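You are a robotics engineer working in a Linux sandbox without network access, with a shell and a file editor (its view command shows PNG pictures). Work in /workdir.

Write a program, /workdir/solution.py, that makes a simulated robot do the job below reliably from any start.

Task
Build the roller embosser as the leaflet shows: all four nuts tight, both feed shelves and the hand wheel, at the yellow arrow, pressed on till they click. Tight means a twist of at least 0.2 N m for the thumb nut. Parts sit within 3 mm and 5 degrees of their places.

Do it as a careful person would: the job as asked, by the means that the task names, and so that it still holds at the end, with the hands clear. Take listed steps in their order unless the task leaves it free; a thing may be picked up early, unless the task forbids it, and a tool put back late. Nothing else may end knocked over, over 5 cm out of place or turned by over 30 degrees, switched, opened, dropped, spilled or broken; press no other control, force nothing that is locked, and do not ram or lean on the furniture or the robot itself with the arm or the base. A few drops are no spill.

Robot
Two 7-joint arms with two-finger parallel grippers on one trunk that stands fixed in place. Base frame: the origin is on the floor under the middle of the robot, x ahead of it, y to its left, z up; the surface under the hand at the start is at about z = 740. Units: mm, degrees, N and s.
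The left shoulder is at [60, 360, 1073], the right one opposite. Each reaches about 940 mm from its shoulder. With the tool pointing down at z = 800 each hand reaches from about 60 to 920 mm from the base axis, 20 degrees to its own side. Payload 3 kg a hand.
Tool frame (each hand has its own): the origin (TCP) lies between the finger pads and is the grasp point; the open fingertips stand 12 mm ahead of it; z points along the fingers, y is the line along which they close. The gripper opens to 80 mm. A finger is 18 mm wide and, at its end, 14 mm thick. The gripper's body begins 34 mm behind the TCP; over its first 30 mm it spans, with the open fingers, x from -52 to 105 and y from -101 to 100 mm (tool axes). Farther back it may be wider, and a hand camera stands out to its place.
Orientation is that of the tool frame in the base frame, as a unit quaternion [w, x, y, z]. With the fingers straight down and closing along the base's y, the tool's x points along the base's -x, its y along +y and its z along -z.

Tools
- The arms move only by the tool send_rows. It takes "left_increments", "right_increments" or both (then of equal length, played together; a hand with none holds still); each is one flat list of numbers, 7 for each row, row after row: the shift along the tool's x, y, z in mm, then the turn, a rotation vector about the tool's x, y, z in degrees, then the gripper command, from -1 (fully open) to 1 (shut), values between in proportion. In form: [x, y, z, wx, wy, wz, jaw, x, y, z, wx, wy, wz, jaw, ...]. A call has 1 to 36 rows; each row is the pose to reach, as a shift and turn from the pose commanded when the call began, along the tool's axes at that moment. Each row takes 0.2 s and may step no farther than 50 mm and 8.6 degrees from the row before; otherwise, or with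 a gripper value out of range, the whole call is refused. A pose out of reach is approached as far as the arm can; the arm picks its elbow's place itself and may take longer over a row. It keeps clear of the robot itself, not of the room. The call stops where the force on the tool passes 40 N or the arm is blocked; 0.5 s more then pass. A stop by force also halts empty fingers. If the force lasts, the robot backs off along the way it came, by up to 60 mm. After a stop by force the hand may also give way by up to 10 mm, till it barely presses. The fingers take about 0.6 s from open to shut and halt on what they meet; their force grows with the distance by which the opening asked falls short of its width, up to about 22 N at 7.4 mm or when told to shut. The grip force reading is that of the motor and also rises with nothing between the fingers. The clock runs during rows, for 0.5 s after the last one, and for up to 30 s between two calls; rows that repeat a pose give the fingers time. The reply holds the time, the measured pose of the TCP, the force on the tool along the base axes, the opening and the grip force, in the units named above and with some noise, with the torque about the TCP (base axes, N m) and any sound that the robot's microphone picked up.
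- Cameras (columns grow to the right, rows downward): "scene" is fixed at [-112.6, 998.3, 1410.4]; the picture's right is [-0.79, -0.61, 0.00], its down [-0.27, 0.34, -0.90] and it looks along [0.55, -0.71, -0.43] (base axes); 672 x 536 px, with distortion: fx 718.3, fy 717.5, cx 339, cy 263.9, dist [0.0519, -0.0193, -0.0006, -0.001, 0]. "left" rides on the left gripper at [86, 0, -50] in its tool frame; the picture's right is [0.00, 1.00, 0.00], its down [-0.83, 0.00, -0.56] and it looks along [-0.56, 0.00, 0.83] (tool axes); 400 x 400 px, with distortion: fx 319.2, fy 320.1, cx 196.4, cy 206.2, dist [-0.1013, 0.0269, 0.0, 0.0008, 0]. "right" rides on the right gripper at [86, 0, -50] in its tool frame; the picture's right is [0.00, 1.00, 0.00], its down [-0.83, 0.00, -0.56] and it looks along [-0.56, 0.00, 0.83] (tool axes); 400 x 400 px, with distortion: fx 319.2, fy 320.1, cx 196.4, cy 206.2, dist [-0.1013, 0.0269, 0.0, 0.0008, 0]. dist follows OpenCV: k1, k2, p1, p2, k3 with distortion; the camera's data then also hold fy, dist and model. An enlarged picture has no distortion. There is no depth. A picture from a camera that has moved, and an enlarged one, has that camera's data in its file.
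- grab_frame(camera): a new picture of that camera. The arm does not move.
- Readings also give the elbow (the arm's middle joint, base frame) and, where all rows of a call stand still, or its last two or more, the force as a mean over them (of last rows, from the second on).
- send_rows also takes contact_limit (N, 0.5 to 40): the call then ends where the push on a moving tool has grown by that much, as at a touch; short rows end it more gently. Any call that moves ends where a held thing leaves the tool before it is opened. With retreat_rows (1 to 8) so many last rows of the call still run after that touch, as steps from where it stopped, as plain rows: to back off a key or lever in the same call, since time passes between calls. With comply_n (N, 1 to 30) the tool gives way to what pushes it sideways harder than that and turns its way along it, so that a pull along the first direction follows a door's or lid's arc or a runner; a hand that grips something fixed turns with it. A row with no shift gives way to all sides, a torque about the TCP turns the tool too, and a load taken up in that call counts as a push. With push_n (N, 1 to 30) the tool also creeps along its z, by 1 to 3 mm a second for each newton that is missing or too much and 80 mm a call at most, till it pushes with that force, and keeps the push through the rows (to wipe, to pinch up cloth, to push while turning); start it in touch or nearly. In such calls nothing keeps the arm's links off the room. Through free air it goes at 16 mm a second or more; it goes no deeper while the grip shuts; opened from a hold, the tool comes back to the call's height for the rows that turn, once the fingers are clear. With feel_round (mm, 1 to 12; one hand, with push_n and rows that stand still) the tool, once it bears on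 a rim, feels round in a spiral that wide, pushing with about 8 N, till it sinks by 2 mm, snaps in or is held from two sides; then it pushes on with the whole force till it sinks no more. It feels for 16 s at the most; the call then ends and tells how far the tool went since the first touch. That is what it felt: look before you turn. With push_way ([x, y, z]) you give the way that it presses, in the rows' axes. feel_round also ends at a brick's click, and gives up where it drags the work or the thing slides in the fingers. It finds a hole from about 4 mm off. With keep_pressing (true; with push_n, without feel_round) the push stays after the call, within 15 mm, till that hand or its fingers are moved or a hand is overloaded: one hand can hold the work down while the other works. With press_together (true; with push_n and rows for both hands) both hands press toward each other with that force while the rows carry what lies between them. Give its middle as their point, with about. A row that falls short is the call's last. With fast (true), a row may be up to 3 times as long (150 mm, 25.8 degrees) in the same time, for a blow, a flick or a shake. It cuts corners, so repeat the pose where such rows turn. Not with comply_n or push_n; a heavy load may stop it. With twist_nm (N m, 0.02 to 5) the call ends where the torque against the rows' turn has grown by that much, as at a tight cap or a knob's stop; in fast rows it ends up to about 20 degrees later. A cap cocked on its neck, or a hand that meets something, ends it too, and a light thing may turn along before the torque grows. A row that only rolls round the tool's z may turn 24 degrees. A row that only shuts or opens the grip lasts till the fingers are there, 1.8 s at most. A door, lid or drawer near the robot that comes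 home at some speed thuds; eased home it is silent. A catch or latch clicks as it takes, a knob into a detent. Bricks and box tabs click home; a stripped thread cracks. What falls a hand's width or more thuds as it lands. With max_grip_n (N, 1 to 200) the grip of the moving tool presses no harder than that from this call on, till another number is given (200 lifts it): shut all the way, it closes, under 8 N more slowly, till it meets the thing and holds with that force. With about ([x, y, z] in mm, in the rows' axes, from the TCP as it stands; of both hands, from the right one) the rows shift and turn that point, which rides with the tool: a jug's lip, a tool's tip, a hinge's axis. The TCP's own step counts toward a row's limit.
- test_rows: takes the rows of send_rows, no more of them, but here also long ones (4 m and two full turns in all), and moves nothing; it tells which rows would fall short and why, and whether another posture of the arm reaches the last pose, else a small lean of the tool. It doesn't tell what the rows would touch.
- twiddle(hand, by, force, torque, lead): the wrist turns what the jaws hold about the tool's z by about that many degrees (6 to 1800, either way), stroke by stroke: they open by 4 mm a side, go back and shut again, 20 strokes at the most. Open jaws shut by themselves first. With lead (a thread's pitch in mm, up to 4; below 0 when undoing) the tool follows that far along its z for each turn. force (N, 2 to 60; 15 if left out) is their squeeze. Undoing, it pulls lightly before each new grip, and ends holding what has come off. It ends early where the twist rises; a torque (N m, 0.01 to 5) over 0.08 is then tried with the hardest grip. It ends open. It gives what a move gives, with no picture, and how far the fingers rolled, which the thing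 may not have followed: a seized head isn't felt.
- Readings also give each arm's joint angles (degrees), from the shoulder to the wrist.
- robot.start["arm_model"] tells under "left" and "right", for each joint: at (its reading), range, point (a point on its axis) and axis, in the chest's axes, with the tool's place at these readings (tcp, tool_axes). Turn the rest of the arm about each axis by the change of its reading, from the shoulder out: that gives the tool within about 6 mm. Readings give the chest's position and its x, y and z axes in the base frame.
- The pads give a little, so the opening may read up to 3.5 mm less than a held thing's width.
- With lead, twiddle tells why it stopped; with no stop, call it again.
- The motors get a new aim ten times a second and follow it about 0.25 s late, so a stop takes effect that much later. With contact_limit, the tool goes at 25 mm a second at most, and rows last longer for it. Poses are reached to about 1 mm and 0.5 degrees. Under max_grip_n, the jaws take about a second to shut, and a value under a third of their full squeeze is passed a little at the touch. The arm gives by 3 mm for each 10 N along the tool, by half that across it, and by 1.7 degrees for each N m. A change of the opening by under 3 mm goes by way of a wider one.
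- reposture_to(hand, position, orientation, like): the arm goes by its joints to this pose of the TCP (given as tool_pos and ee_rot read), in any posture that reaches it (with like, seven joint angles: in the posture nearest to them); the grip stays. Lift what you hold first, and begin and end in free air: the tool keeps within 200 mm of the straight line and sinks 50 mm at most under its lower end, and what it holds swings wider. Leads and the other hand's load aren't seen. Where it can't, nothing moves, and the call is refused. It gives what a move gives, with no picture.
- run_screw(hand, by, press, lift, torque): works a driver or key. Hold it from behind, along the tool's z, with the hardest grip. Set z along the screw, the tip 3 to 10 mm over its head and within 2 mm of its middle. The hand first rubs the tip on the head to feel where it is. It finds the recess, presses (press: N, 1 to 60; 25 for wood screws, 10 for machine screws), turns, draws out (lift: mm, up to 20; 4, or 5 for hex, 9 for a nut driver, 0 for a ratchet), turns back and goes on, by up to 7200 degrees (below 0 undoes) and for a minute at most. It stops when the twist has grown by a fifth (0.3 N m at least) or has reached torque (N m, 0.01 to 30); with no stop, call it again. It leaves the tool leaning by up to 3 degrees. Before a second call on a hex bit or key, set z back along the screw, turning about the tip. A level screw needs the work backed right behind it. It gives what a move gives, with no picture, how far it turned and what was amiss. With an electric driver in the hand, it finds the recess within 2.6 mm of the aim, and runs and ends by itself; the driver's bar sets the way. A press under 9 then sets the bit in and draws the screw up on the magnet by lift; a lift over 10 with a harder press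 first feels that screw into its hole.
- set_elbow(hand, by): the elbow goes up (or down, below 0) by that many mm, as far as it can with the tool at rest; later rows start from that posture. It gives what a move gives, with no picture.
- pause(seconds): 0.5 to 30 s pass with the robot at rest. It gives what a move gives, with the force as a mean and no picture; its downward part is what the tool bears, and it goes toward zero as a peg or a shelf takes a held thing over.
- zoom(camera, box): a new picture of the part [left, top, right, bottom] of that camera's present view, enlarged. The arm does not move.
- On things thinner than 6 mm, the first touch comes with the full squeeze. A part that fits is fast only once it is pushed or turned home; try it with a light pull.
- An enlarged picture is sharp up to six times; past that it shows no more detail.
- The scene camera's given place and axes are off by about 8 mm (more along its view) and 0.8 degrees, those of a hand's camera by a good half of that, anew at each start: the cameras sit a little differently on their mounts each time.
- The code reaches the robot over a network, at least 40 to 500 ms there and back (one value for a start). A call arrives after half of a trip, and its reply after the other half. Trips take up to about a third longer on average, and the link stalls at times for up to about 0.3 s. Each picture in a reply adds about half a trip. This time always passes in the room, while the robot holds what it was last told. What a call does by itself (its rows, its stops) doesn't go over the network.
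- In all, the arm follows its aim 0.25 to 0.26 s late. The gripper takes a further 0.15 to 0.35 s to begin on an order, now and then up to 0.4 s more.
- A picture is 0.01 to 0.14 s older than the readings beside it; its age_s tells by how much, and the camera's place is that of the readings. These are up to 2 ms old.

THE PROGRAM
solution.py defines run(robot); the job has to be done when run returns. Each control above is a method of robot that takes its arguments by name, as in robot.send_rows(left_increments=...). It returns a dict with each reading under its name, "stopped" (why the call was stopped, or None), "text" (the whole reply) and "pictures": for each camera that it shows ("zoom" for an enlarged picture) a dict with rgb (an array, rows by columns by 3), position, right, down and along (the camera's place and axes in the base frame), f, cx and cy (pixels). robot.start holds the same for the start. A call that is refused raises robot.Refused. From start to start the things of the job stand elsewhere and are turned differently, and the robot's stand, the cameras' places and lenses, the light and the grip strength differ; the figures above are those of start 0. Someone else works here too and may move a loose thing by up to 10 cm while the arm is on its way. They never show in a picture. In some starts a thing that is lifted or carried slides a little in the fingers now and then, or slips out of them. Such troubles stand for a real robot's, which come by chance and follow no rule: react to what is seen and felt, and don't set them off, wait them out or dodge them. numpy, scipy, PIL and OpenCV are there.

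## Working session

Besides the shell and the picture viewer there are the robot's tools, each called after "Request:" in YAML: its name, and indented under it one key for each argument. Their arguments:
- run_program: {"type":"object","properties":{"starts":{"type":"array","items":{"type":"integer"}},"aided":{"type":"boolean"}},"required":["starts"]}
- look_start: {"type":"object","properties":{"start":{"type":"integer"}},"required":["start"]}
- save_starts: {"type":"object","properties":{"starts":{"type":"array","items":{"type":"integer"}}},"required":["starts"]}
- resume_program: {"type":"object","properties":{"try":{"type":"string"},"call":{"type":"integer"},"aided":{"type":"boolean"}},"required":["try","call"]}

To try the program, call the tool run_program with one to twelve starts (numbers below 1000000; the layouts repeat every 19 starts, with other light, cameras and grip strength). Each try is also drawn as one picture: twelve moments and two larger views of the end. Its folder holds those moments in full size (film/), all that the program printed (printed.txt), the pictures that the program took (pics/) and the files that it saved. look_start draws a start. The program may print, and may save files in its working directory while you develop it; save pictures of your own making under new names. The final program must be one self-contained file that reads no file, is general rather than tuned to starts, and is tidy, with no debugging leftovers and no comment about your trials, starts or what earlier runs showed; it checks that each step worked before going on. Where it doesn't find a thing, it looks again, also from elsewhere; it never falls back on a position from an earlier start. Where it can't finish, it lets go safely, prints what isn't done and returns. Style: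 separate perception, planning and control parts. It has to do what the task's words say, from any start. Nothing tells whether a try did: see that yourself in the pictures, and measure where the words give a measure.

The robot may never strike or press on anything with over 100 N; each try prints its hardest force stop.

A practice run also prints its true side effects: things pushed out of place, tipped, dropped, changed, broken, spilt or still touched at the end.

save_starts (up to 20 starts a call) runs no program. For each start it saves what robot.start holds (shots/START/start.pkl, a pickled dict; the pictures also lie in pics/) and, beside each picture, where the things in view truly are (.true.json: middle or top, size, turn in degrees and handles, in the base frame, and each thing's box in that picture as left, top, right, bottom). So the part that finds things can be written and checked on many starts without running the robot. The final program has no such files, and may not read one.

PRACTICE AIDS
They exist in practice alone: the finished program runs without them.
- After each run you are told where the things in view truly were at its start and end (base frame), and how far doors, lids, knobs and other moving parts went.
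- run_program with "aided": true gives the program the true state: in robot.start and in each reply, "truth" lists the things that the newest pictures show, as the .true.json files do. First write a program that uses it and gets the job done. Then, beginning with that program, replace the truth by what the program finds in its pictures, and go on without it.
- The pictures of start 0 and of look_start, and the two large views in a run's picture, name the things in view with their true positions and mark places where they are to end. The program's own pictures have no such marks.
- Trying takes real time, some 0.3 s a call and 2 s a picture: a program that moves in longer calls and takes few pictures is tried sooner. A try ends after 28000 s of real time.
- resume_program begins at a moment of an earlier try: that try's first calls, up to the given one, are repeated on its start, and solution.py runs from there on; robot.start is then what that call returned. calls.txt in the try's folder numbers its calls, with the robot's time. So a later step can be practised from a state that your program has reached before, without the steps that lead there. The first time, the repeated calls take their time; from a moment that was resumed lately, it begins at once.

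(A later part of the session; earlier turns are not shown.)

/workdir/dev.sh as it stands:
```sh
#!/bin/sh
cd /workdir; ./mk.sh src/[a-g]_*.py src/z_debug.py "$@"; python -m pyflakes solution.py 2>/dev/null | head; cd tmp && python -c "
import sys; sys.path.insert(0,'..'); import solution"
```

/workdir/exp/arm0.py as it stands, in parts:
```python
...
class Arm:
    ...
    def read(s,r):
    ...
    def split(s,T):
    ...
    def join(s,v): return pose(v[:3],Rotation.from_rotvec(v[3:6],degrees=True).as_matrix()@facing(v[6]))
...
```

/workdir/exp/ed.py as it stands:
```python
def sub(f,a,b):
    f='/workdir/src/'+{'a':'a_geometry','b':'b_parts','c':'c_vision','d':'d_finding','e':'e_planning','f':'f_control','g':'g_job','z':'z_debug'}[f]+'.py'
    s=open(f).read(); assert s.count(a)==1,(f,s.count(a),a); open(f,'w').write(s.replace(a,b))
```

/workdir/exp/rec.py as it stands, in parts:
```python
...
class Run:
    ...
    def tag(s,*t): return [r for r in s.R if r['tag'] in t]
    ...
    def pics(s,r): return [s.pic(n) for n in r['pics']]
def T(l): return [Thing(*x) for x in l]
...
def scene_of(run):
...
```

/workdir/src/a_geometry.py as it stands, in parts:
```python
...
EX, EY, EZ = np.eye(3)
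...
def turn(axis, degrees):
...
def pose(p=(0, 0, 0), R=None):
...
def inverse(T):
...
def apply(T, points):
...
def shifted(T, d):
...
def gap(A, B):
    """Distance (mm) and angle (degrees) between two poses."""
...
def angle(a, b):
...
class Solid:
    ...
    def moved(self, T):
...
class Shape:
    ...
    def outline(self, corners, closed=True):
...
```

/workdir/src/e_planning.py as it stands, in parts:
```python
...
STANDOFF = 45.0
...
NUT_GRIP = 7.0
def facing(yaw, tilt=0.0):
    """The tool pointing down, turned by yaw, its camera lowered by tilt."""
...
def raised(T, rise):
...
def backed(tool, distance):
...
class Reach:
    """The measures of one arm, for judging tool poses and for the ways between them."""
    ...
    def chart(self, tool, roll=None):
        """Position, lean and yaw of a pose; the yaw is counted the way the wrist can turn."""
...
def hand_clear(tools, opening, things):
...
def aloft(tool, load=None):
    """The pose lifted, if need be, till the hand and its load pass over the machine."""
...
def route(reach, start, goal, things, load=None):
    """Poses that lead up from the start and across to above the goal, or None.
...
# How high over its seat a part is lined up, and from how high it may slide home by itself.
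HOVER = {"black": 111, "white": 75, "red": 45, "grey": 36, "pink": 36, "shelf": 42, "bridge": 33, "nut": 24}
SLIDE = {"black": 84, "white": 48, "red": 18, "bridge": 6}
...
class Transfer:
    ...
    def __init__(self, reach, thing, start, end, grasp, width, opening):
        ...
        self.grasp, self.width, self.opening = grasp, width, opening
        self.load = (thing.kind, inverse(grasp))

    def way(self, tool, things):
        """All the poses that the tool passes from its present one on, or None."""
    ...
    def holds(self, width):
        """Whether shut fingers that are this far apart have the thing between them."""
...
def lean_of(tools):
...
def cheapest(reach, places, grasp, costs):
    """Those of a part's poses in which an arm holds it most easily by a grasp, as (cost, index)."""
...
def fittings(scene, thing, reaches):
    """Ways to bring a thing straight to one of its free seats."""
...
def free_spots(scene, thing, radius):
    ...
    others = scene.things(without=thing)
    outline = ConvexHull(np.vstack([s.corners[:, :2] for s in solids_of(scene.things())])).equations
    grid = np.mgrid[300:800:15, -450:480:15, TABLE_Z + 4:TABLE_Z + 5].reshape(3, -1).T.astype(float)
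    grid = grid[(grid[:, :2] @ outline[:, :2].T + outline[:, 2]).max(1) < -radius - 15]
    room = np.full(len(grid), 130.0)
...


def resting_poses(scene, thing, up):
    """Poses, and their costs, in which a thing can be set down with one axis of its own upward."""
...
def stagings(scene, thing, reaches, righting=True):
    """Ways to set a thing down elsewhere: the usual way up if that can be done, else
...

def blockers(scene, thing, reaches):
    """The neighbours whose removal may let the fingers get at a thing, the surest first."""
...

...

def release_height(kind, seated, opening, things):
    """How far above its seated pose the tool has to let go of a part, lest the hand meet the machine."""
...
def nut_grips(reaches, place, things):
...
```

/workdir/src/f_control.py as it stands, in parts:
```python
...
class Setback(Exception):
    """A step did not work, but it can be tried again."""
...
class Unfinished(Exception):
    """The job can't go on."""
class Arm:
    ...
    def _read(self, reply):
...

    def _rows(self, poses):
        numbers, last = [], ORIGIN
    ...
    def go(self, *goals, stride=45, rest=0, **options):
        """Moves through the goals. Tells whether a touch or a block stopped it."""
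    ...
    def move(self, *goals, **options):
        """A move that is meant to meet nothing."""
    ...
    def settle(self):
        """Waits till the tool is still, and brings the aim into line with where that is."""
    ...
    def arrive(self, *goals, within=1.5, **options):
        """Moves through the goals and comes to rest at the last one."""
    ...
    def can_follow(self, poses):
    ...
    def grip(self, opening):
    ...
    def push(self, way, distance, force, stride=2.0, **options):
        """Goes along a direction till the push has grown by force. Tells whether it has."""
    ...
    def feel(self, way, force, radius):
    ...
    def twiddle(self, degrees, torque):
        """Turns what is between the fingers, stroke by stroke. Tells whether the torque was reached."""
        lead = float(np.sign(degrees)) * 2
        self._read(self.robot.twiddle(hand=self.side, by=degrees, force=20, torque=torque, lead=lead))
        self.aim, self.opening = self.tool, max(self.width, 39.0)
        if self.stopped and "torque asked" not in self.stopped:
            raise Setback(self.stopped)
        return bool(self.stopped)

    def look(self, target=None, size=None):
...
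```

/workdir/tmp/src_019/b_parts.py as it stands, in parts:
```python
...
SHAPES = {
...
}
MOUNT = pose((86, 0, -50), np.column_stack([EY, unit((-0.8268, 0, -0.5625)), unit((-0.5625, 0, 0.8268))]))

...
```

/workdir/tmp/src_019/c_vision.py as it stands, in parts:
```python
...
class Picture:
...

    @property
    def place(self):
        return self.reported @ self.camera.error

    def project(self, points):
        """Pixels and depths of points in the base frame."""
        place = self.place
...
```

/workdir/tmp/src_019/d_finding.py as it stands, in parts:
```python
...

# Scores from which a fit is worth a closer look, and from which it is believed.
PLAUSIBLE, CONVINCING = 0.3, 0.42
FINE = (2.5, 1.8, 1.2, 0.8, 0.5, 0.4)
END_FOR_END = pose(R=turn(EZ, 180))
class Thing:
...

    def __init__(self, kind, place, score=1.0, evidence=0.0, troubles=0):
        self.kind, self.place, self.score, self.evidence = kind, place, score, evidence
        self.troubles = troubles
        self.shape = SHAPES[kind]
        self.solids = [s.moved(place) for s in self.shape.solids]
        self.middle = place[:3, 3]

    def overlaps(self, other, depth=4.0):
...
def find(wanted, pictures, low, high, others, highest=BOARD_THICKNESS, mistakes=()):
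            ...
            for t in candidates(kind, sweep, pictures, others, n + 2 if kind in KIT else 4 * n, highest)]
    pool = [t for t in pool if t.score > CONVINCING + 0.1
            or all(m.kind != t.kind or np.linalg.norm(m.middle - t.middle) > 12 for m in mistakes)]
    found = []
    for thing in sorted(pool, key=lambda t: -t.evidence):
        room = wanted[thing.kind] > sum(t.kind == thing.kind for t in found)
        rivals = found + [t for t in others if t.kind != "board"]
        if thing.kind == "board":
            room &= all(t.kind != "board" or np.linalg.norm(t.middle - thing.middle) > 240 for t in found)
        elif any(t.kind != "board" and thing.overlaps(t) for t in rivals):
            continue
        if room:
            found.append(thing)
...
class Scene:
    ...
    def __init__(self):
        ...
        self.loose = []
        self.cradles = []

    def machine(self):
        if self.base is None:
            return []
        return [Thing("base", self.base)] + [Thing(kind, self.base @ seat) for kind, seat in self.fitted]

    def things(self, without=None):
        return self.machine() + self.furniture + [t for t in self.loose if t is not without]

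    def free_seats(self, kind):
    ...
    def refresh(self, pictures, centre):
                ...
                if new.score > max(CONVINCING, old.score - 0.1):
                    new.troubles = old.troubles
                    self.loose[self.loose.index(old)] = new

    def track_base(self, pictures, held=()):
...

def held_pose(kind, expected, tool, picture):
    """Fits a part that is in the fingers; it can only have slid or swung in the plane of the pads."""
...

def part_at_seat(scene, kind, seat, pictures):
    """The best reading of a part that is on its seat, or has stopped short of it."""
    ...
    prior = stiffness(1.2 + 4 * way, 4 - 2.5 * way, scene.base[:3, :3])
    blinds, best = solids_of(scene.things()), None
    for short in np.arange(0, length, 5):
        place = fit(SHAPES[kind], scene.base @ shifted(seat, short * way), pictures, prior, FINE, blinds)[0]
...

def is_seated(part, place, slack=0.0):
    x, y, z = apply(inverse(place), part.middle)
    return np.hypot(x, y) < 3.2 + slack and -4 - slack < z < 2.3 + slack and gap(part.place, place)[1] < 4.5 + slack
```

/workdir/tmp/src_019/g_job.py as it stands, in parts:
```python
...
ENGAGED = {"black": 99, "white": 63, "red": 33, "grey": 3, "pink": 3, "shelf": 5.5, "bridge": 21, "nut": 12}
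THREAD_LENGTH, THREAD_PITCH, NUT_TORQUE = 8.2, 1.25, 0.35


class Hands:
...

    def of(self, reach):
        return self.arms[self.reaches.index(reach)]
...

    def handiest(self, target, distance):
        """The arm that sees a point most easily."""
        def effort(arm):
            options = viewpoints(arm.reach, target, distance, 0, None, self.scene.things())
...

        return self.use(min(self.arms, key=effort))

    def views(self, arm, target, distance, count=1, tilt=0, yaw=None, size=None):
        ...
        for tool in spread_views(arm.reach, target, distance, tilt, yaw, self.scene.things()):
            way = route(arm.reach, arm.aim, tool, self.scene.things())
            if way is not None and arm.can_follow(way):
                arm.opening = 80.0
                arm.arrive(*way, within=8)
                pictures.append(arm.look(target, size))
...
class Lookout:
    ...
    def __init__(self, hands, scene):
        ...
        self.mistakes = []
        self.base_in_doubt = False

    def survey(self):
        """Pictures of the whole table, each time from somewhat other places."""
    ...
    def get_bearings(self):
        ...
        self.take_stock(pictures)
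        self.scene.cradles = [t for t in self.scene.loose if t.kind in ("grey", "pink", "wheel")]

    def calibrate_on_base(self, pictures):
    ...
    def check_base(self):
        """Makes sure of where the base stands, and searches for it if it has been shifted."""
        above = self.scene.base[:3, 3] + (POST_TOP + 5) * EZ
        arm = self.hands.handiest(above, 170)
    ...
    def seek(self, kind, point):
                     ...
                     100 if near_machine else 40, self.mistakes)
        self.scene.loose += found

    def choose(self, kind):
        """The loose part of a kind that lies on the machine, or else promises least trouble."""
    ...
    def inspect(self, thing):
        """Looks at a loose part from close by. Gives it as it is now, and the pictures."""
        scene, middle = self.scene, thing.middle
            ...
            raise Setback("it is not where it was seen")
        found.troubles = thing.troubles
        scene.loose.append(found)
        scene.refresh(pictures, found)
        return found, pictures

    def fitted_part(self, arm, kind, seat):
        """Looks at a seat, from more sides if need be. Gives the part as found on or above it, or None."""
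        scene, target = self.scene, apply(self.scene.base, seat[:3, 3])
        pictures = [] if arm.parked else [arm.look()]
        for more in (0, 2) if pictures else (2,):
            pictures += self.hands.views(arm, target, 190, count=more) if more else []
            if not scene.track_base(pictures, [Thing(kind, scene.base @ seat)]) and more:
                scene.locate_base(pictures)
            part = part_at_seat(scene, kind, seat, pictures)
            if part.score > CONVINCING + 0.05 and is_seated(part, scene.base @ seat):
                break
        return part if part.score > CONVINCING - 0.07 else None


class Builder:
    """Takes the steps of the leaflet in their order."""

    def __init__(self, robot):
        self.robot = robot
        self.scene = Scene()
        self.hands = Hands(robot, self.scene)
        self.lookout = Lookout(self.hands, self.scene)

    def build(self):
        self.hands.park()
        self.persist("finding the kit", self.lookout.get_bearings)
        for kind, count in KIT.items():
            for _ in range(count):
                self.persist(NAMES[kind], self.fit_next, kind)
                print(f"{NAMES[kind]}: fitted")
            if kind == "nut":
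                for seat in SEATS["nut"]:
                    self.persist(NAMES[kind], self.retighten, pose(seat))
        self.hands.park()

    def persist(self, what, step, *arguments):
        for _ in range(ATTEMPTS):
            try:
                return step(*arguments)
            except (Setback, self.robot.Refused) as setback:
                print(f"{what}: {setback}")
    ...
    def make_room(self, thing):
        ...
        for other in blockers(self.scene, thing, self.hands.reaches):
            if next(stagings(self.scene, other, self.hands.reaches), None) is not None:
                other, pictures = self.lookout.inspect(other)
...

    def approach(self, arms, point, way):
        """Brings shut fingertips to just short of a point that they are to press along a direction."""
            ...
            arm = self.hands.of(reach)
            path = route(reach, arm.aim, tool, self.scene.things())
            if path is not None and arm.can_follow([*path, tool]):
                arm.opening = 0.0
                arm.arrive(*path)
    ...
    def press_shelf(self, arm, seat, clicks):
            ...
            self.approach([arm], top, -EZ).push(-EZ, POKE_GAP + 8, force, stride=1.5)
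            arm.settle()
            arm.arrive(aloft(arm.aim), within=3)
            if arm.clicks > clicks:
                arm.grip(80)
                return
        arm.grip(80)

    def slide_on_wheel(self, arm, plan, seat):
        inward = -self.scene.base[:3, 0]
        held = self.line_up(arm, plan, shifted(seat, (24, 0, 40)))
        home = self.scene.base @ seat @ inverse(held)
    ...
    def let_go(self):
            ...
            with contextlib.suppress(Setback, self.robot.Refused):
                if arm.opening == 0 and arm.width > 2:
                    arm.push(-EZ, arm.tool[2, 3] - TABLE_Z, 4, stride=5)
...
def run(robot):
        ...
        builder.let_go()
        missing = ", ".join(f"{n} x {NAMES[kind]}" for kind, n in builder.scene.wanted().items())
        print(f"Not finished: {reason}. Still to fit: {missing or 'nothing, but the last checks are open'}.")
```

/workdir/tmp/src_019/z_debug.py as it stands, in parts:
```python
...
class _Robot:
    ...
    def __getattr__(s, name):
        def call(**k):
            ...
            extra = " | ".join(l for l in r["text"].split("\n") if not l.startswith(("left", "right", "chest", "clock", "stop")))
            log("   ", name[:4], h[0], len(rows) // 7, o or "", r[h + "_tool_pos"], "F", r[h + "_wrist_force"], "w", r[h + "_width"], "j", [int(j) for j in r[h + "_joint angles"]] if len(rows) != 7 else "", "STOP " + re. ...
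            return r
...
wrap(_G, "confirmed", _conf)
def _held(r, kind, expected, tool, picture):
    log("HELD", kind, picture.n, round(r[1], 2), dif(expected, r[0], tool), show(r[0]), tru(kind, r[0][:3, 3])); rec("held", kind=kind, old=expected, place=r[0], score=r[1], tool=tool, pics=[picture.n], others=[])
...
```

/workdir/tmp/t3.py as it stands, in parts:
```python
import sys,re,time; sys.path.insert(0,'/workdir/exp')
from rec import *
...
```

```bash
cd /workdir; cat > tmp/e2.py <<'E'
import sys; sys.path.insert(0,'/workdir/exp')
from ed import sub
# ---- finding ----
sub('d','''            room &= all(t.kind != "board" or np.linalg.norm(t.middle - thing.middle) > 240 for t in found)
        elif any(t.kind != "board" and thing.overlaps(t) for t in rivals):
            continue
''','''            room &= thing.score > CONVINCING
            room &= all(t.kind != "board" or np.linalg.norm(t.middle - thing.middle) > 240 for t in found)
        elif any(t.kind != "board" and thing.overlaps(t, depth(thing, t)) for t in rivals):
            continue
''')
sub('d','''    found = []
    for thing in sorted(pool, key=lambda t: -t.evidence):
''','''    found = []

    def depth(thing, rival):
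        """Slots, posts and stubs reach into the solids of the parts that they hold."""
        return 10.5 if thing.score > CLEAR and rival.kind in ("base", "pink") and rival not in found else 4.0

    for thing in sorted(pool, key=lambda t: -t.evidence):
''')
sub('d','''# Scores from which a fit is worth a closer look, and from which it is believed.
PLAUSIBLE, CONVINCING = 0.3, 0.42
''','''# Scores from which a fit is worth a closer look, is believed, and is beyond doubt.
PLAUSIBLE, CONVINCING, CLEAR = 0.3, 0.42, 0.5
''')
sub('d',"if t.score > CONVINCING + 0.1\n","if t.score > CLEAR\n")
sub('d','''        self.cradles = []

''','''        self.cradles = []
        self.outline = None

    def mark_table(self):
        """Notes the stands of the round parts, and the patch of table that the things prove to be there."""
        self.cradles = [t for t in self.loose if t.kind in ("grey", "pink", "wheel")]
        sure = [t for t in self.things() if t.score > CLEAR]
        self.outline = ConvexHull(np.vstack([s.corners[:, :2] for s in solids_of(sure)])).equations

''')
s=open('/workdir/src/d_finding.py').read()
a=s.index("def held_pose("); b=s.index("def part_at_seat(")
s=s[:a]+'''def held_pose(kind, expected, tool, picture, margin):
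    """Fits a part that is in the fingers. It counts as having slid or swung in the
    plane of the pads only if that explains the picture better by a margin."""
    shape, axes = SHAPES[kind], tool[:3, :3]
    place, score = fit(shape, expected, [picture], stiffness((0.4, 0.3, 0.4), (0.3, 0.5, 0.3), axes), FINE)
    slides = [(0, 0, 0)] + list(itertools.product((-4, 0, 4), (0, 4, 8, 12), (-9, 0, 9)))
    for x, z, swung in slides if score < 0.58 else slides[:1]:
        guess = tool @ pose((x, 0, z), turn(EY, swung)) @ inverse(tool) @ expected
        other = fit(shape, guess, [picture], stiffness((1.2, 0.4, 2), (0.4, 3, 0.4), axes), FINE)
        if other[1] > score + margin:
            (place, score), margin = other, 0.04
    return place, score


'''+s[b:]
open('/workdir/src/d_finding.py','w').write(s)
sub('d','''    blinds, best = solids_of(scene.things()), None
''','''    middle, best = apply(scene.base, seat[:3, 3]), None
    blinds = solids_of(t for t in scene.things() if t.kind != kind or np.linalg.norm(t.middle - middle) > 15)
''')
# ---- planning ----
sub('e','''    outline = ConvexHull(np.vstack([s.corners[:, :2] for s in solids_of(scene.things())])).equations
''','')
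sub('e',"grid[:, :2] @ outline[:, :2].T + outline[:, 2]","grid[:, :2] @ scene.outline[:, :2].T + scene.outline[:, 2]")
sub('e','''        self.load = (thing.kind, inverse(grasp))

''','''
    @property
    def load(self):
        return self.thing.kind, inverse(self.grasp)

''')
sub('e','''def blockers(''','''def refuge(scene, plan):
    """Where to leave a held part that can't be fitted: where it came from, if it stood
    firmly there, else the handiest free spot."""
    if plan.start[2, 2] > 0.98 and not scene.lies_on_machine(plan.thing):
        return plan.start
    ends, costs = resting_poses(scene, plan.thing, RESTS[plan.thing.kind][0][0])
    options = cheapest(plan.reach, ends, plan.grasp, costs + (lean_of(ends @ plan.grasp) / 22) ** 2)
    free = (ends[j] for _, j in options if hand_clear([ends[j] @ plan.grasp], plan.opening, scene.things()))
    return next(free, plan.start)


def blockers(''')
# ---- control ----
sub('f','''        """Turns what is between the fingers, stroke by stroke. Tells whether the torque was reached."""
        lead = float(np.sign(degrees)) * 2
        self._read(self.robot.twiddle(hand=self.side, by=degrees, force=20, torque=torque, lead=lead))
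        self.aim, self.opening = self.tool, max(self.width, 39.0)
        if self.stopped and "torque asked" not in self.stopped:
            raise Setback(self.stopped)
        return bool(self.stopped)
''','''        """Screws down what is between the fingers, stroke by stroke, up to a torque.
        Gives the torque at which that ended, or 0 if the thing still turns."""
        self._read(self.robot.twiddle(hand=self.side, by=degrees, force=20, torque=torque, lead=2))
        self.aim, self.opening = self.tool, max(self.width, 39.0)
        if not self.stopped or "torque asked" in self.stopped:
            return torque * bool(self.stopped)
        slipping = re.search(r"at about ([\\d.]+) N m", self.stopped)
        if slipping is None:
            raise Setback("the turning was stopped")
        return float(slipping[1])
''')
sub('f','''    def _rows(self, poses):''','''    @property
    def loaded(self):
        return self.opening == 0 and self.width > 1.5

    def _rows(self, poses):''')
E
python3 tmp/e2.py
cat > tmp/e3.py <<'E'
import sys; sys.path.insert(0,'/workdir/exp')
from ed import sub
sub('g','''THREAD_LENGTH, THREAD_PITCH, NUT_TORQUE = 8.2, 1.25, 0.35
''','''THREAD_LENGTH, THREAD_PITCH = 8.2, 1.25
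NUT_TORQUE, LEAST_NUT_TORQUE = 0.25, 0.22
CARRYING_STRIDE = 24
''')
sub('g','''            way = route(arm.reach, arm.aim, tool, self.scene.things())
            if way is not None and arm.can_follow(way):
                arm.opening = 80.0
''','''            way = self.passable(arm, tool)
            if way is not None:
                arm.opening = 80.0
''')
sub('g','''    def handiest(self''','''    def passable(self, arm, goal, descend=False):
        """A way for the empty hand to above a goal, from its rest posture if need be; or None."""
        while True:
            way = route(arm.reach, arm.aim, goal, self.scene.things())
            if way is not None and arm.can_follow(way + [goal] * descend):
                return way
            if arm.parked:
                return None
            arm.park()

    def handiest(self''')
sub('g','''        def effort(arm):''','''        def trouble(arm):''')
sub('g','''min(self.arms, key=effort)''','''min(self.arms, key=trouble)''')
sub('g','''        self.scene.cradles = [t for t in self.scene.loose if t.kind in ("grey", "pink", "wheel")]
''','''        self.scene.mark_table()
''')
s=open('/workdir/src/g_job.py').read()
a=s.index("    def fitted_part("); b=s.index("    def approach(")
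s=s[:a]+'''    def fitted_part(self, arm, kind, seat):
        """Looks at a seat, from more sides if need be. Gives the part as found on or above it, or None."""
        scene, target = self.scene, apply(self.scene.base, seat[:3, 3])
        pictures = [] if arm.parked else [arm.look()]
        for more in (0, 2) if pictures else (3,):
            pictures += self.hands.views(arm, target, 190, count=more) if more else []
            if not scene.track_base(pictures, [Thing(kind, scene.base @ seat)]) and more:
                scene.locate_base(pictures)
            part = part_at_seat(scene, kind, seat, pictures)
            if part.score > CONVINCING + 0.05 and is_seated(part, scene.base @ seat):
                break
        return part if part.score > CONVINCING - 0.07 else None


class Builder:
    """Takes the steps of the leaflet in their order."""

    def __init__(self, robot):
        self.robot = robot
        self.scene = Scene()
        self.hands = Hands(robot, self.scene)
        self.lookout = Lookout(self.hands, self.scene)
        self.tried = []
        self.unchecked_seat = None
        self.tight_nuts = 0

    def build(self):
        self.hands.park()
        self.persist("finding the kit", self.lookout.get_bearings)
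        for kind, count in KIT.items():
            for _ in range(count):
                self.persist(NAMES[kind], self.fit_next, kind)
                print(f"{NAMES[kind]}: fitted")
            for seat in SEATS[kind] if kind == "nut" else ():
                self.persist(NAMES[kind], self.tighten, pose(seat))
                self.tight_nuts += 1
        self.hands.park()

    def persist(self, what, step, *arguments):
        for _ in range(ATTEMPTS):
            try:
                return step(*arguments)
            except (Setback, self.robot.Refused) as setback:
                print(f"{what}: {setback}")
                if any(arm.loaded for arm in self.hands.arms):
                    raise Unfinished(f"{what}: it could not be put down") from setback
                self.hands.park()
        raise Unfinished(f"{what}: it did not work in {ATTEMPTS} attempts")

    def fit_next(self, kind):
        self.hands.park()
        self.lookout.check_base()
        if self.unchecked_seat is not None:
            seat, self.unchecked_seat = self.unchecked_seat, None
            self.hands.park()
            return self.check_seat(self.hands.handiest(apply(self.scene.base, seat[:3, 3]), 190), kind, seat)
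        for stray in [t for t in self.scene.loose if t.kind != kind and self.scene.lies_on_machine(t)]:
            self.clear_away(stray)
        thing = self.lookout.choose(kind)
        for _ in range(4):
            self.hands.park()
            thing.troubles += 1
            thing, pictures = self.lookout.inspect(thing)
            plan = self.workable(fittings(self.scene, thing, self.hands.reaches))
            if plan is not None:
                return self.fit(plan, pictures)
            plan = self.workable(stagings(self.scene, thing, self.hands.reaches))
            if plan is not None:
                print(f"{NAMES[kind]}: setting it down elsewhere for a better grip")
                thing = self.set_aside(plan, pictures)
            elif self.tried:
                self.tried.clear()
            elif not any(map(self.clear_away, blockers(self.scene, thing, self.hands.reaches))):
                raise Setback("the fingers can't get at it")
        raise Setback("no grip for fitting it was found")

    def workable(self, plans):
        """The first of the plans that has not been tried before and that its arm can follow."""
        fresh = (plan for plan in plans if not any(map(plan.resembles, self.tried)))
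        for plan in itertools.islice(fresh, 30):
            arm = self.hands.use(self.hands.of(plan.reach))
            way = plan.way(arm.aim, self.scene.things())
            if way is not None and arm.can_follow(way):
                return plan
        return None

    def clear_away(self, thing):
        """Moves a loose part that is in the way. Tells whether that could be done."""
        if thing not in self.scene.loose or next(stagings(self.scene, thing, self.hands.reaches), None) is None:
            return False
        thing, pictures = self.lookout.inspect(thing)
        plan = self.workable(stagings(self.scene, thing, self.hands.reaches))
        if plan is not None:
            print(f"{NAMES[thing.kind]}: moving it out of the way")
            self.set_aside(plan, pictures)
        return plan is not None

    # ---- Taking and setting down ----

    def take(self, plan, pictures):
        """Grips and lifts a part. Gives the arm that holds it."""
        arm, thing = self.hands.of(plan.reach), plan.thing
        before = backed(plan.start @ plan.grasp, STANDOFF)
        self.tried.append(plan)
        arm.opening = plan.opening
        arm.move(*self.hands.way(arm, before))
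        arm.arrive(before, stride=15, contact_limit=10)
        place = confirmed(thing, pictures, arm.look(), self.scene.things(without=thing))
        if place is None:
            self.scene.loose.remove(thing)
            arm.go(raised(aloft(arm.aim), 30))
            self.lookout.seek(thing.kind, thing.middle)
            raise Setback("it has been moved")
        plan.start = place @ inverse(thing.place) @ plan.start
        take = plan.start @ plan.grasp
        arm.move(backed(take, STANDOFF))
        touched = arm.go(take, stride=10, rest=1, contact_limit=6)
        if gap(arm.tool, take)[0] > 4:
            arm.go(backed(take, STANDOFF))
            raise Setback("the fingers didn't get down to it")
        if touched:
            arm.go(backed(arm.aim, 1.0))
        arm.grip(0)
        if not plan.holds(arm.width):
            arm.grip(plan.opening)
            arm.go(backed(take, STANDOFF))
            raise Setback("the fingers didn't get hold of it")
        plan.grasp = plan.grasp @ pose(apply(inverse(take), arm.tool[:3, 3]) * (1, 0, 1))
        self.lookout.base_in_doubt |= self.scene.lies_on_machine(thing)
        if arm.push(EZ, 12, 14, stride=4):
            arm.grip(plan.opening)
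            raise Setback("it is stuck")
        self.scene.loose.remove(thing)
        return arm

    def set_down(self, arm, plan, place):
        """Lowers the held part to a pose till it touches, and lets go."""
        tool = place @ plan.grasp
        arm.move(*self.hands.way(arm, tool, plan.load), stride=CARRYING_STRIDE)
        arm.arrive(raised(tool, 34), within=3)
        if not arm.push(-EZ, 46, 3, stride=3):
            raise Setback("there is nothing under it")
        arm.grip(min(80, plan.width + 9))
        thing = Thing(plan.thing.kind, place, troubles=plan.thing.troubles)
        self.scene.loose.append(thing)
        arm.go(backed(arm.aim, STANDOFF))
        return thing

    @contextlib.contextmanager
    def carrying(self, arm, plan):
        """Whatever goes wrong meanwhile, the part is put down safely, or looked for if it fell."""
        try:
            try:
                yield
            except (Setback, self.robot.Refused):
                if arm.loaded:
                    self.put_back(arm, plan)
                raise
        except Dropped:
            where, self.lookout.base_in_doubt = arm.tool[:3, 3], True
            arm.park()
            self.lookout.seek(plan.thing.kind, where)
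            raise

    def put_back(self, arm, plan):
        for place in (refuge(self.scene, plan), plan.start):
            try:
                return self.set_down(arm, plan, place)
            except Dropped:
                raise
            except (Setback, self.robot.Refused):
                arm.park()

    def set_aside(self, plan, pictures):
        arm = self.take(plan, pictures)
        with self.carrying(arm, plan):
            return self.set_down(arm, plan, plan.end)

    # ---- Fitting ----

    def fit(self, plan, pictures):
        kind, scene = plan.thing.kind, self.scene
        seat = inverse(scene.base) @ plan.end
        arm = self.take(plan, pictures)
        clicks, self.lookout.base_in_doubt = arm.clicks, True
        with self.carrying(arm, plan):
            if kind == "wheel":
                self.slide_on_wheel(arm, plan, seat)
            else:
                self.insert(arm, plan, seat)
        self.unchecked_seat = seat
        if kind == "nut":
            with contextlib.suppress(Setback):
                self.run_down(arm, seat, THREAD_LENGTH)
        arm.grip(min(80, plan.width + 10))
        arm.arrive(aloft(raised(arm.aim, 20)), within=3)
        if kind == "shelf":
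            self.press_shelf(arm, seat, clicks)
        elif kind == "wheel" and arm.clicks == clicks:
            self.press_wheel(seat)
        self.check_seat(arm, kind, seat, clicked=arm.clicks > clicks)

    def check_seat(self, arm, kind, seat, clicked=False):
        """Counts a part as fitted if it shows in its place; a nut only has to be on its thread."""
        scene, part = self.scene, self.lookout.fitted_part(arm, kind, seat)
        if part is None:
            if self.lookout.seek(kind, apply(scene.base, seat[:3, 3])):
                self.unchecked_seat = None
            raise Setback("it doesn't show in its place")
        self.unchecked_seat = None
        if not is_seated(part, scene.base @ seat, 3.0 * (clicked or kind == "nut"), THREAD_LENGTH * (kind == "nut")):
            scene.loose.append(part)
            raise Setback("it doesn't sit in its place")
        scene.fitted.append((kind, inverse(scene.base) @ part.place))
        self.lookout.base_in_doubt = False
        self.tried.clear()

    def line_up(self, arm, plan, place, margin):
        """Brings the held part to a pose in the base's frame, by what the camera shows of both.
        Gives the part's pose in the tool frame."""
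        kind, held = plan.load
        goal = self.scene.base @ place @ inverse(held)
        arm.move(*self.hands.way(arm, goal, (kind, held)), stride=CARRYING_STRIDE)
        arm.arrive(raised(goal, 0), stride=5, contact_limit=8)
        for _ in range(3):
            picture = arm.look()
            seen, score = held_pose(kind, arm.tool @ held, arm.tool, picture, margin)
            if score > CONVINCING:
                held = inverse(arm.tool) @ seen
            if not self.scene.track_base([picture], [Thing(kind, arm.tool @ held)]):
                raise Setback("the base doesn't show where it was")
            goal = self.scene.base @ place @ inverse(held)
            distance, degrees = gap(arm.tool, goal)
            if gap(held, plan.load[1])[1] > 25 or not hand_clear([goal], plan.width, self.scene.things()):
                raise Setback("it has slid too far in the fingers")
            arm.arrive(goal)
            if distance < 3 and degrees < 2.5:
                break
        return held

    def insert(self, arm, plan, seat):
        """Lowers the held part onto its posts, or into its notches or slots, as far as the hand can go.
        One picture tells little about how a shelf or a nut is held, so at first it is trusted less."""
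        kind, scene = plan.thing.kind, self.scene
        for margin in (0.27 if kind in ("shelf", "nut") else 0.08, 0.08, 0.4):
            held = self.line_up(arm, plan, raised(seat, HOVER[kind]), margin)
            seated, above = scene.base @ seat @ inverse(held), arm.aim
            rise = release_height(kind, seated, plan.width + 10, scene.things())
            height, weight = seated[2, 3] + (THREAD_LENGTH - 2 if kind == "nut" else rise - 1), arm.force[2]
            self.lower(arm, height, weight)
            if arm.tool[2, 3] - seated[2, 3] > ENGAGED[kind]:
                arm.feel(-EZ, 8, 4)
                self.lower(arm, height, weight)
            if arm.tool[2, 3] - seated[2, 3] < ENGAGED[kind]:
                for radius in (1.5, 2.5):
                    if kind in SLIDE and arm.tool[2, 3] - height > 3.5:
                        arm.feel(-EZ, 5, radius)
                        self.lower(arm, height, weight)
                return
            arm.go(raised(arm.aim, above[2, 3] - arm.aim[2, 3]), stride=5)
        raise Setback("it doesn't go on")

    @staticmethod
    def lower(arm, height, weight):
        """Goes down gently, giving way sideways, till the tool is at a height or gets no further."""
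        stalls = 0
        for _ in range(8):
            before = arm.tool[2, 3]
            if before - height < 0.8 or stalls == 2:
                break
            limit = max(10 - (arm.force[2] - weight), 3)
            arm.push(-EZ, min(before - height, 60), limit, stride=3, comply_n=2)
            stalls = stalls + 1 if before - arm.tool[2, 3] < 0.7 else 0

    def run_down(self, arm, seat, rise):
        """Screws a nut down from so far over its seat till it is tight, and
        brings the hand back onto the post's axis after each turn."""
        middle = apply(self.scene.base, seat[:3, 3]) + NUT_GRIP * EZ
        for turns in range(int(rise / THREAD_PITCH) + 5):
            if turns or lean_of(arm.tool) > 2:
                if arm.opening == 0:
                    arm.grip(40)
                left = max(0.0, rise - THREAD_PITCH * turns)
                arm.arrive(pose(middle + left * EZ, facing(arm.reach.chart(arm.tool)[6])))
            torque = arm.twiddle(360, NUT_TORQUE)
            if torque >= LEAST_NUT_TORQUE:
                return
        raise Setback("it doesn't get tight")

    def tighten(self, seat):
        """Takes hold of a nut on its post once more, now that all are on, and turns it till it is tight."""
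        scene, lookout = self.scene, self.lookout
        self.hands.park()
        lookout.check_base()
        n = min(range(len(scene.fitted)), key=lambda i: gap(scene.fitted[i][1], seat)[0])
        rise = max(0.0, scene.fitted[n][1][2, 3] - seat[2, 3] - 1)
        for reach, tool in itertools.islice(nut_grips(self.hands.reaches, scene.base @ raised(seat, rise), scene.things()), 10):
            arm = self.hands.use(self.hands.of(reach))
            if (way := self.hands.passable(arm, tool, descend=True)) is not None:
                break
        else:
            raise Setback("the arms can't reach it")
        arm.opening, lookout.base_in_doubt = 42.0, True
        arm.arrive(*way)
        arm.arrive(tool, stride=6, contact_limit=8)
        self.run_down(arm, seat, rise)
        arm.arrive(aloft(raised(arm.aim, 20)), within=3)
        nut = lookout.fitted_part(arm, "nut", seat)
        if nut is not None:
            scene.fitted[n] = "nut", inverse(scene.base) @ nut.place
        if nut is None or not is_seated(nut, scene.base @ seat, 3.0):
            raise Setback("it doesn't show right down on its post")
        lookout.base_in_doubt = False

'''+s[b:]
open('/workdir/src/g_job.py','w').write(s)
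sub('g',"arm.arrive(raised(goal, 0), stride=5","arm.arrive(goal, stride=5")
sub('g','''        """Makes sure of where the base stands, and searches for it if it has been shifted."""
''','''        """Makes sure of where the base stands if that is in doubt, and searches for it if it has been shifted."""
        if not self.base_in_doubt:
            return
''')
sub('g','''                self.base_in_doubt = False
                return
''','''                self.base_in_doubt = False
                return self.hands.park()
''')
sub('g','''            seat, self.unchecked_seat = self.unchecked_seat, None
            self.hands.park()
''','''            seat, self.unchecked_seat = self.unchecked_seat, None
''')
sub('g','''        self.scene.loose += found
''','''        self.scene.loose += found
        return found
''')
sub('g','''            path = route(reach, arm.aim, tool, self.scene.things())
            if path is not None and arm.can_follow([*path, tool]):
''','''            if (path := self.hands.passable(arm, tool, descend=True)) is not None:
''')
sub('g','''            arm.settle()
            arm.arrive(aloft(arm.aim), within=3)
            if arm.clicks > clicks:
                arm.grip(80)
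                return
        arm.grip(80)
''','''            arm.settle()
            beside_slots = apply(arm.tool, FINGERTIP)[2] - top[2] > ENGAGED["shelf"]
            arm.arrive(aloft(arm.aim), within=3)
            if arm.clicks > clicks or beside_slots:
                break
        arm.grip(80)
''')
sub('b','''MOUNT = pose(''','''FINGERTIP = 12 * EZ
MOUNT = pose(''')
sub('g',"shifted(seat, (24, 0, 40)))","shifted(seat, (24, 0, 40)), 0.08)")
sub('g',"if arm.opening == 0 and arm.width > 2:","if arm.loaded:")
sub('g','''        missing = ", ".join(f"{n} x {NAMES[kind]}" for kind, n in builder.scene.wanted().items())
        print(f"Not finished: {reason}. Still to fit: {missing or 'nothing, but the last checks are open'}.")''',
'''        missing = ", ".join(f"{n} x {NAMES[kind]}" for kind, n in builder.scene.wanted().items())
        print(f"Not finished: {reason}. Still to fit: {missing or 'nothing'}. "
              f"Nuts known to be tight: {builder.tight_nuts} of {KIT['nut']}.")''')
sub('d','''def is_seated(part, place, slack=0.0):
    x, y, z = apply(inverse(place), part.middle)
    return np.hypot(x, y) < 3.2 + slack and -4 - slack < z < 2.3 + slack and gap(part.place, place)[1] < 4.5 + slack''',
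'''def is_seated(part, place, slack=0.0, rise=0.0):
    x, y, z = apply(inverse(place), part.middle)
    askew = angle(part.place[:3, 2], place[:3, 2]) if part.kind == "nut" else gap(part.place, place)[1]
    return np.hypot(x, y) < 3.2 + slack and -4 - slack < z < 2.3 + max(slack, rise) and askew < 4.5 + slack''')
sub('z','''def _held(r, kind, expected, tool, picture):''','''def _held(r, kind, expected, tool, picture, margin):''')
sub('z','''r[h + "_width"], "j",''','''r[h + "_width"], f"g{r[h + '_grip_force']} T{r[h + '_torque'][2]}" if name == "twiddle" or "twist_nm" in k else "", "j",''')
E
python3 tmp/e3.py; ./dev.sh
```

```text
(no output)
```

```bash
cd /workdir; cat > tmp/e4.py <<'E'
import sys; sys.path.insert(0,'/workdir/exp')
from ed import sub
sub('d','''    def __init__(self, kind, place, score=1.0, evidence=0.0, troubles=0):
        self.kind, self.place, self.score, self.evidence = kind, place, score, evidence
        self.troubles = troubles
        self.shape = SHAPES[kind]
        self.solids = [s.moved(place) for s in self.shape.solids]
        self.middle = place[:3, 3]
''','''    def __init__(self, kind, place, score=1.0, evidence=0.0):
        self.kind, self.shape, self.evidence = kind, SHAPES[kind], evidence
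        self.troubles = 0
        self.put(place, score)

    def put(self, place, score):
        self.place, self.score, self.middle = place, score, place[:3, 3]
        self.solids = [s.moved(place) for s in self.shape.solids]
''')
sub('d','''                    new.troubles = old.troubles
                    self.loose[self.loose.index(old)] = new
''','''                    old.put(new.place, new.score)
''')
sub('g','''        """Looks at a loose part from close by. Gives it as it is now, and the pictures."""''','''        """Finds from close by how a loose part lies. Gives the pictures."""''')
sub('g','''        found.troubles = thing.troubles
        scene.loose.append(found)
        scene.refresh(pictures, found)
        return found, pictures
''','''        thing.put(found.place, found.score)
        scene.loose.append(thing)
        scene.refresh(pictures, thing)
        return pictures
''')
sub('g',"            thing, pictures = self.lookout.inspect(thing)\n            plan = self.workable(fittings","            pictures = self.lookout.inspect(thing)\n            plan = self.workable(fittings")
sub('g',"        thing, pictures = self.lookout.inspect(thing)\n","        pictures = self.lookout.inspect(thing)\n")
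sub('g',"thing = self.set_aside(plan, pictures)","self.set_aside(plan, pictures)")
sub('g','''        thing = Thing(plan.thing.kind, place, troubles=plan.thing.troubles)
        self.scene.loose.append(thing)
        arm.go(backed(arm.aim, STANDOFF))
        return thing
''','''        plan.thing.put(place, plan.thing.score)
        self.scene.loose.append(plan.thing)
        arm.go(backed(arm.aim, STANDOFF))
''')
sub('g',"            return self.set_down(arm, plan, plan.end)","            self.set_down(arm, plan, plan.end)")
sub('g',"arm.arrive(raised(tool, 34), within=3)","arm.arrive(raised(tool, 34), within=3, stride=15, contact_limit=10)")
sub('g',"if thing not in self.scene.loose or next(stagings","if next(stagings")
sub('e','''HOVER = {"black": 111, "white": 75, "red": 45, "grey": 36, "pink": 36, "shelf": 42, "bridge": 33, "nut": 24}''',
'''HOVER = {"black": 118, "white": 82, "red": 52, "grey": 36, "pink": 36, "shelf": 42, "bridge": 40, "nut": 30}''')
sub('g','''    def of(self, reach):''','''    @property
    def clicks(self):
        return sum(arm.clicks for arm in self.arms)

    def of(self, reach):''')
sub('g','''        self.unchecked_seat = None
        self.tight_nuts''','''        self.unchecked = None
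        self.tight_nuts''')
sub('g','''        if self.unchecked_seat is not None:
            seat, self.unchecked_seat = self.unchecked_seat, None
            return self.check_seat(self.hands.handiest(apply(self.scene.base, seat[:3, 3]), 190), kind, seat)
''','''        if self.unchecked is not None:
            (seat, clicks), self.unchecked = self.unchecked, None
            return self.finish(self.hands.handiest(apply(self.scene.base, seat[:3, 3]), 190), kind, seat, clicks)
''')
sub('g',"clicks, self.lookout.base_in_doubt = arm.clicks, True","clicks, self.lookout.base_in_doubt = self.hands.clicks, True")
sub('g','''        self.unchecked_seat = seat
        if kind == "nut":
            with contextlib.suppress(Setback):
''','''        self.unchecked = seat, clicks
        if kind == "nut":
            with contextlib.suppress(Setback, self.robot.Refused):
''')
sub('g','''        if kind == "shelf":
            self.press_shelf(arm, seat, clicks)
        elif kind == "wheel" and arm.clicks == clicks:
            self.press_wheel(seat)
        self.check_seat(arm, kind, seat, clicked=arm.clicks > clicks)

    def check_seat(self, arm, kind, seat, clicked=False):
        """Counts a part as fitted if it shows in its place; a nut only has to be on its thread."""
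        scene, part = self.scene, self.lookout.fitted_part(arm, kind, seat)
        if part is None:
            if self.lookout.seek(kind, apply(scene.base, seat[:3, 3])):
                self.unchecked_seat = None
            raise Setback("it doesn't show in its place")
        self.unchecked_seat = None
        if not is_seated(part, scene.base @ seat, 3.0 * (clicked or kind == "nut"), THREAD_LENGTH * (kind == "nut")):
            scene.loose.append(part)
            raise Setback("it doesn't sit in its place")
''','''        self.finish(arm, kind, seat, clicks)

    def finish(self, arm, kind, seat, clicks):
        """Presses home what has to click, and counts a part as fitted if it
        shows in its place. For now a nut only has to be on its thread."""
        scene = self.scene
        if kind == "shelf":
            self.press_shelf(arm, seat, clicks)
        elif kind == "wheel" and self.hands.clicks == clicks:
            self.press_wheel(seat)
        part = self.lookout.fitted_part(arm, kind, seat)
        if part is None:
            if self.lookout.seek(kind, apply(scene.base, seat[:3, 3])):
                self.unchecked = None
            raise Setback("it doesn't show in its place")
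        self.unchecked, clicked = None, self.hands.clicks > clicks
        if not is_seated(part, scene.base @ seat, 3.0 * (clicked or kind == "nut"), THREAD_LENGTH * (kind == "nut")):
            scene.loose.append(part)
            raise Setback("it doesn't sit in its place")
        if kind in ("shelf", "wheel") and not clicked:
            print(f"{NAMES[kind]}: it is pressed home, but no click was heard")
''')
sub('g',"if arm.clicks > clicks or beside_slots:","if self.hands.clicks > clicks or beside_slots:")
E
python3 tmp/e4.py; ./dev.sh
cat > tmp/t4.py <<'E'
import sys,time,resource; sys.path.insert(0,'/workdir/exp')
from rec import *
RE=[Reach(1),Reach(-1)]
for name in sorted(glob.glob('/workdir/runs/01[89]_*')):
    R=Run(name.split('/')[-1])
    if len(R.tag('find'))<2: continue
    sc=scene_of(R); sc.furniture=[t for t in sc.furniture if t.kind!='board' or t.score>CONVINCING]; sc.mark_table(); out=[]
    for k in KIT:
        for th in sorted([t for t in sc.loose if t.kind==k],key=lambda t:angle(t.place[:3,2],EZ)):
            t=time.time(); p=next(fittings(sc,th,RE),None); how='fit'
            if p is None: p=next(stagings(sc,th,RE),None); how='stage'
            if p is None: out.append(f'{k} NONE t{angle(th.place[:3,2],EZ):.0f} {time.time()-t:.0f}s')
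            elif how=='stage' or lean_of(p.start@p.grasp)>12 or time.time()-t>3: out.append(f'{k} {how} t{angle(th.place[:3,2],EZ):.0f} w{p.width} l{lean_of(p.start@p.grasp):.0f}>{lean_of(p.end@p.grasp):.0f} {time.time()-t:.0f}s')
            sc.loose.remove(th); sc.fitted.append((k,sc.free_seats(k)[0]))
    print(name[-11:],len(sc.furniture),'; '.join(out),resource.getrusage(0).ru_maxrss//1000,'MB',flush=True)
E
python3 tmp/t4.py
```

```text
/018_start0 3 shelf fit t12 w6 l12>0 1s; red stage t6 w74 l1>5 3s; nut fit t7 w25.5 l7>0 5s; nut NONE t11 9s; nut stage t61 w25.5 l14>15 18s; wheel fit t1 w54 l19>20 1s 145 MB
018_start10 3 black stage t0 w74 l5>5 4s; nut fit t50 w25.5 l26>25 3s; wheel fit t1 w54 l21>20 0s 145 MB
018_start13 3 nut fit t7 w25.5 l7>0 7s; nut stage t50 w25.5 l15>51 2s; wheel fit t1 w54 l19>20 0s 148 MB
/018_start3 3 grey fit t0 w30 l25>25 1s; pink NONE t0 1s; red stage t2 w74 l3>5 1s; nut fit t6 w25.5 l6>0 5s; nut fit t12 w25.5 l12>0 2s; wheel fit t2 w54 l18>20 0s 148 MB
/018_start4 3 nut fit t5 w25.5 l5>0 4s; wheel fit t0 w54 l20>20 1s 148 MB
/018_start8 2 red NONE t6 2s; wheel fit t0 w54 l20>20 0s 148 MB
/018_start9 3 white stage t4 w74 l34>30 1s; red stage t1 w74 l1>0 2s; red stage t7 w74 l13>20 1s; nut stage t150 w29.0 l49>36 13s; wheel fit t0 w54 l25>20 1s 150 MB
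/019_start1 3 white stage t1 w74 l1>0 3s; red stage t12 w74 l8>20 1s; nut fit t9 w25.5 l12>20 36s; wheel fit t0 w54 l20>20 1s 150 MB
019_start12 3 white stage t3 w74 l8>5 3s; red stage t3 w74 l3>0 14s; wheel fit t0 w54 l20>20 0s 150 MB
019_start15 2 red stage t8 w74 l3>5 1s; red stage t27 w74 l12>15 1s; wheel fit t3 w54 l23>20 1s 150 MB
019_start16 3 black stage t2 w74 l22>20 1s; red stage t4 w74 l4>0 2s; nut fit t15 w25.5 l12>5 3s; wheel fit t0 w54 l20>20 0s 150 MB
/019_start2 3 red stage t1 w74 l1>0 11s; wheel fit t2 w54 l18>20 1s 150 MB
/019_start3 3 grey fit t0 w30 l25>25 1s; red stage t3 w74 l2>5 1s; nut fit t5 w25.5 l5>0 5s; nut fit t7 w25.5 l7>0 4s; wheel fit t1 w54 l19>20 0s 150 MB
/019_start5 3 nut fit t22 w25.5 l17>5 3s; wheel fit t2 w54 l22>20 1s 150 MB
/019_start7 3 red stage t3 w74 l2>5 3s; nut fit t6 w25.5 l6>0 3s; nut fit t10 w25.5 l10>0 5s; wheel fit t1 w54 l21>20 0s 150 MB
```

```bash
cd /workdir; python3 - <<'E'
import sys; sys.path.insert(0,'/workdir/exp')
from ed import sub
sub('d','self.cradles = [t for t in self.loose if t.kind in ("grey", "pink", "wheel")]','self.cradles = [Thing(t.kind, t.place) for t in self.loose if t.kind in ("grey", "pink", "wheel")]')
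E
cat > tmp/t5.py <<'E'
import sys,time,resource; sys.path.insert(0,'/workdir/exp')
from rec import *
R=Run('019_start15'); m=lambda:resource.getrusage(0).ru_maxrss//1000
print(m())
for f in R.tag('find')[:2]:
    P=R.pics(f); t=time.time(); print(m(),P[0].rgb.shape)
    F=find(f['wanted'],P,f['low'],f['high'],T(f['others']))
    print(m(),round(time.time()-t),[(x.kind,round(x.score,2),x.middle.round().tolist()) for x in F if x.kind in('board','nut','leaflet')])
print([ (t['name'],t['centre'],t.get('yaw'),t.get('tilt')) for n in range(1,11) for t in R.meta[n]['truth'] if 'board' in t['name'] or 'tray' in t['name']][:6])
E
python3 tmp/t5.py; for r in runs/01[89]_*; do grep -m1 "FIND.*leaflet" $r/log.txt | sed 's/.*10\] //' | cut -c1-150; done; free -m
```

```text
88
164 (400, 400, 3)
270 5 [('board', 0.62, [635.0, 211.0, 743.0]), ('leaflet', 0.6, [843.0, -136.0, 740.0])]
270 (400, 400, 3)
514 35 [('nut', 0.76, [649.0, 126.0, 754.0]), ('nut', 0.76, [593.0, 126.0, 755.0]), ('nut', 0.66, [708.0, 152.0, 754.0]), ('nut', 0.46, [756.0, 79.0, 745.0])]
[]
board 0.61 [590, -311, 743] t0; board 0.66 [584, 210, 743] t0; leaflet 0.57 [820, -32, 740] t0
board 0.67 [535, 160, 743] t0; leaflet 0.59 [746, -100, 740] t0; board 0.58 [531, -382, 744] t0
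board 0.59 [644, -458, 743] t0; board 0.68 [635, 110, 744] t0; leaflet 0.59 [863, -69, 740] t0
board 0.63 [434, -461, 743] t0; board 0.65 [434, 61, 743] t0; leaflet 0.57 [665, -250, 740] t0
board 0.64 [484, -372, 744] t0; board 0.67 [484, 160, 743] t0; leaflet 0.59 [722, -87, 741] t0
board 0.57 [584, 260, 744] t0; leaflet 0.56 [808, -65, 740] t0
board 0.78 [435, 261, 743] t0; board 0.69 [436, -295, 744] t0; leaflet 0.51 [677, -27, 741] t0
board 0.67 [535, 261, 744] t0; board 0.60 [533, -261, 743] t0; leaflet 0.55 [771, -22, 740] t0
board 0.64 [587, -324, 744] t0; board 0.68 [583, 210, 745] t0; leaflet 0.54 [829, -98, 740] t0
board 0.62 [635, 211, 743] t0; leaflet 0.60 [843, -136, 740] t0; board 0.32 [291, 313, 744] t0
board 0.60 [592, -330, 744] t0; board 0.59 [585, 209, 744] t0; leaflet 0.52 [793, -24, 740] t0
board 0.69 [485, 260, 743] t0; board 0.63 [479, -288, 743] t0; leaflet 0.54 [713, -17, 741] t0
board 0.63 [434, -461, 743] t0; board 0.65 [434, 61, 743] t0; leaflet 0.53 [665, -252, 741] t0
board 0.63 [485, -387, 744] t0; board 0.68 [484, 160, 744] t0; leaflet 0.58 [708, -124, 741] t0
board 0.65 [486, -410, 744] t0; board 0.70 [484, 110, 744] t0; leaflet 0.55 [690, -182, 741] t0
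               total        used        free      shared  buff/cache   available
Mem:            3991         385        3591          13         267        3606
Swap:              0           0           0
```

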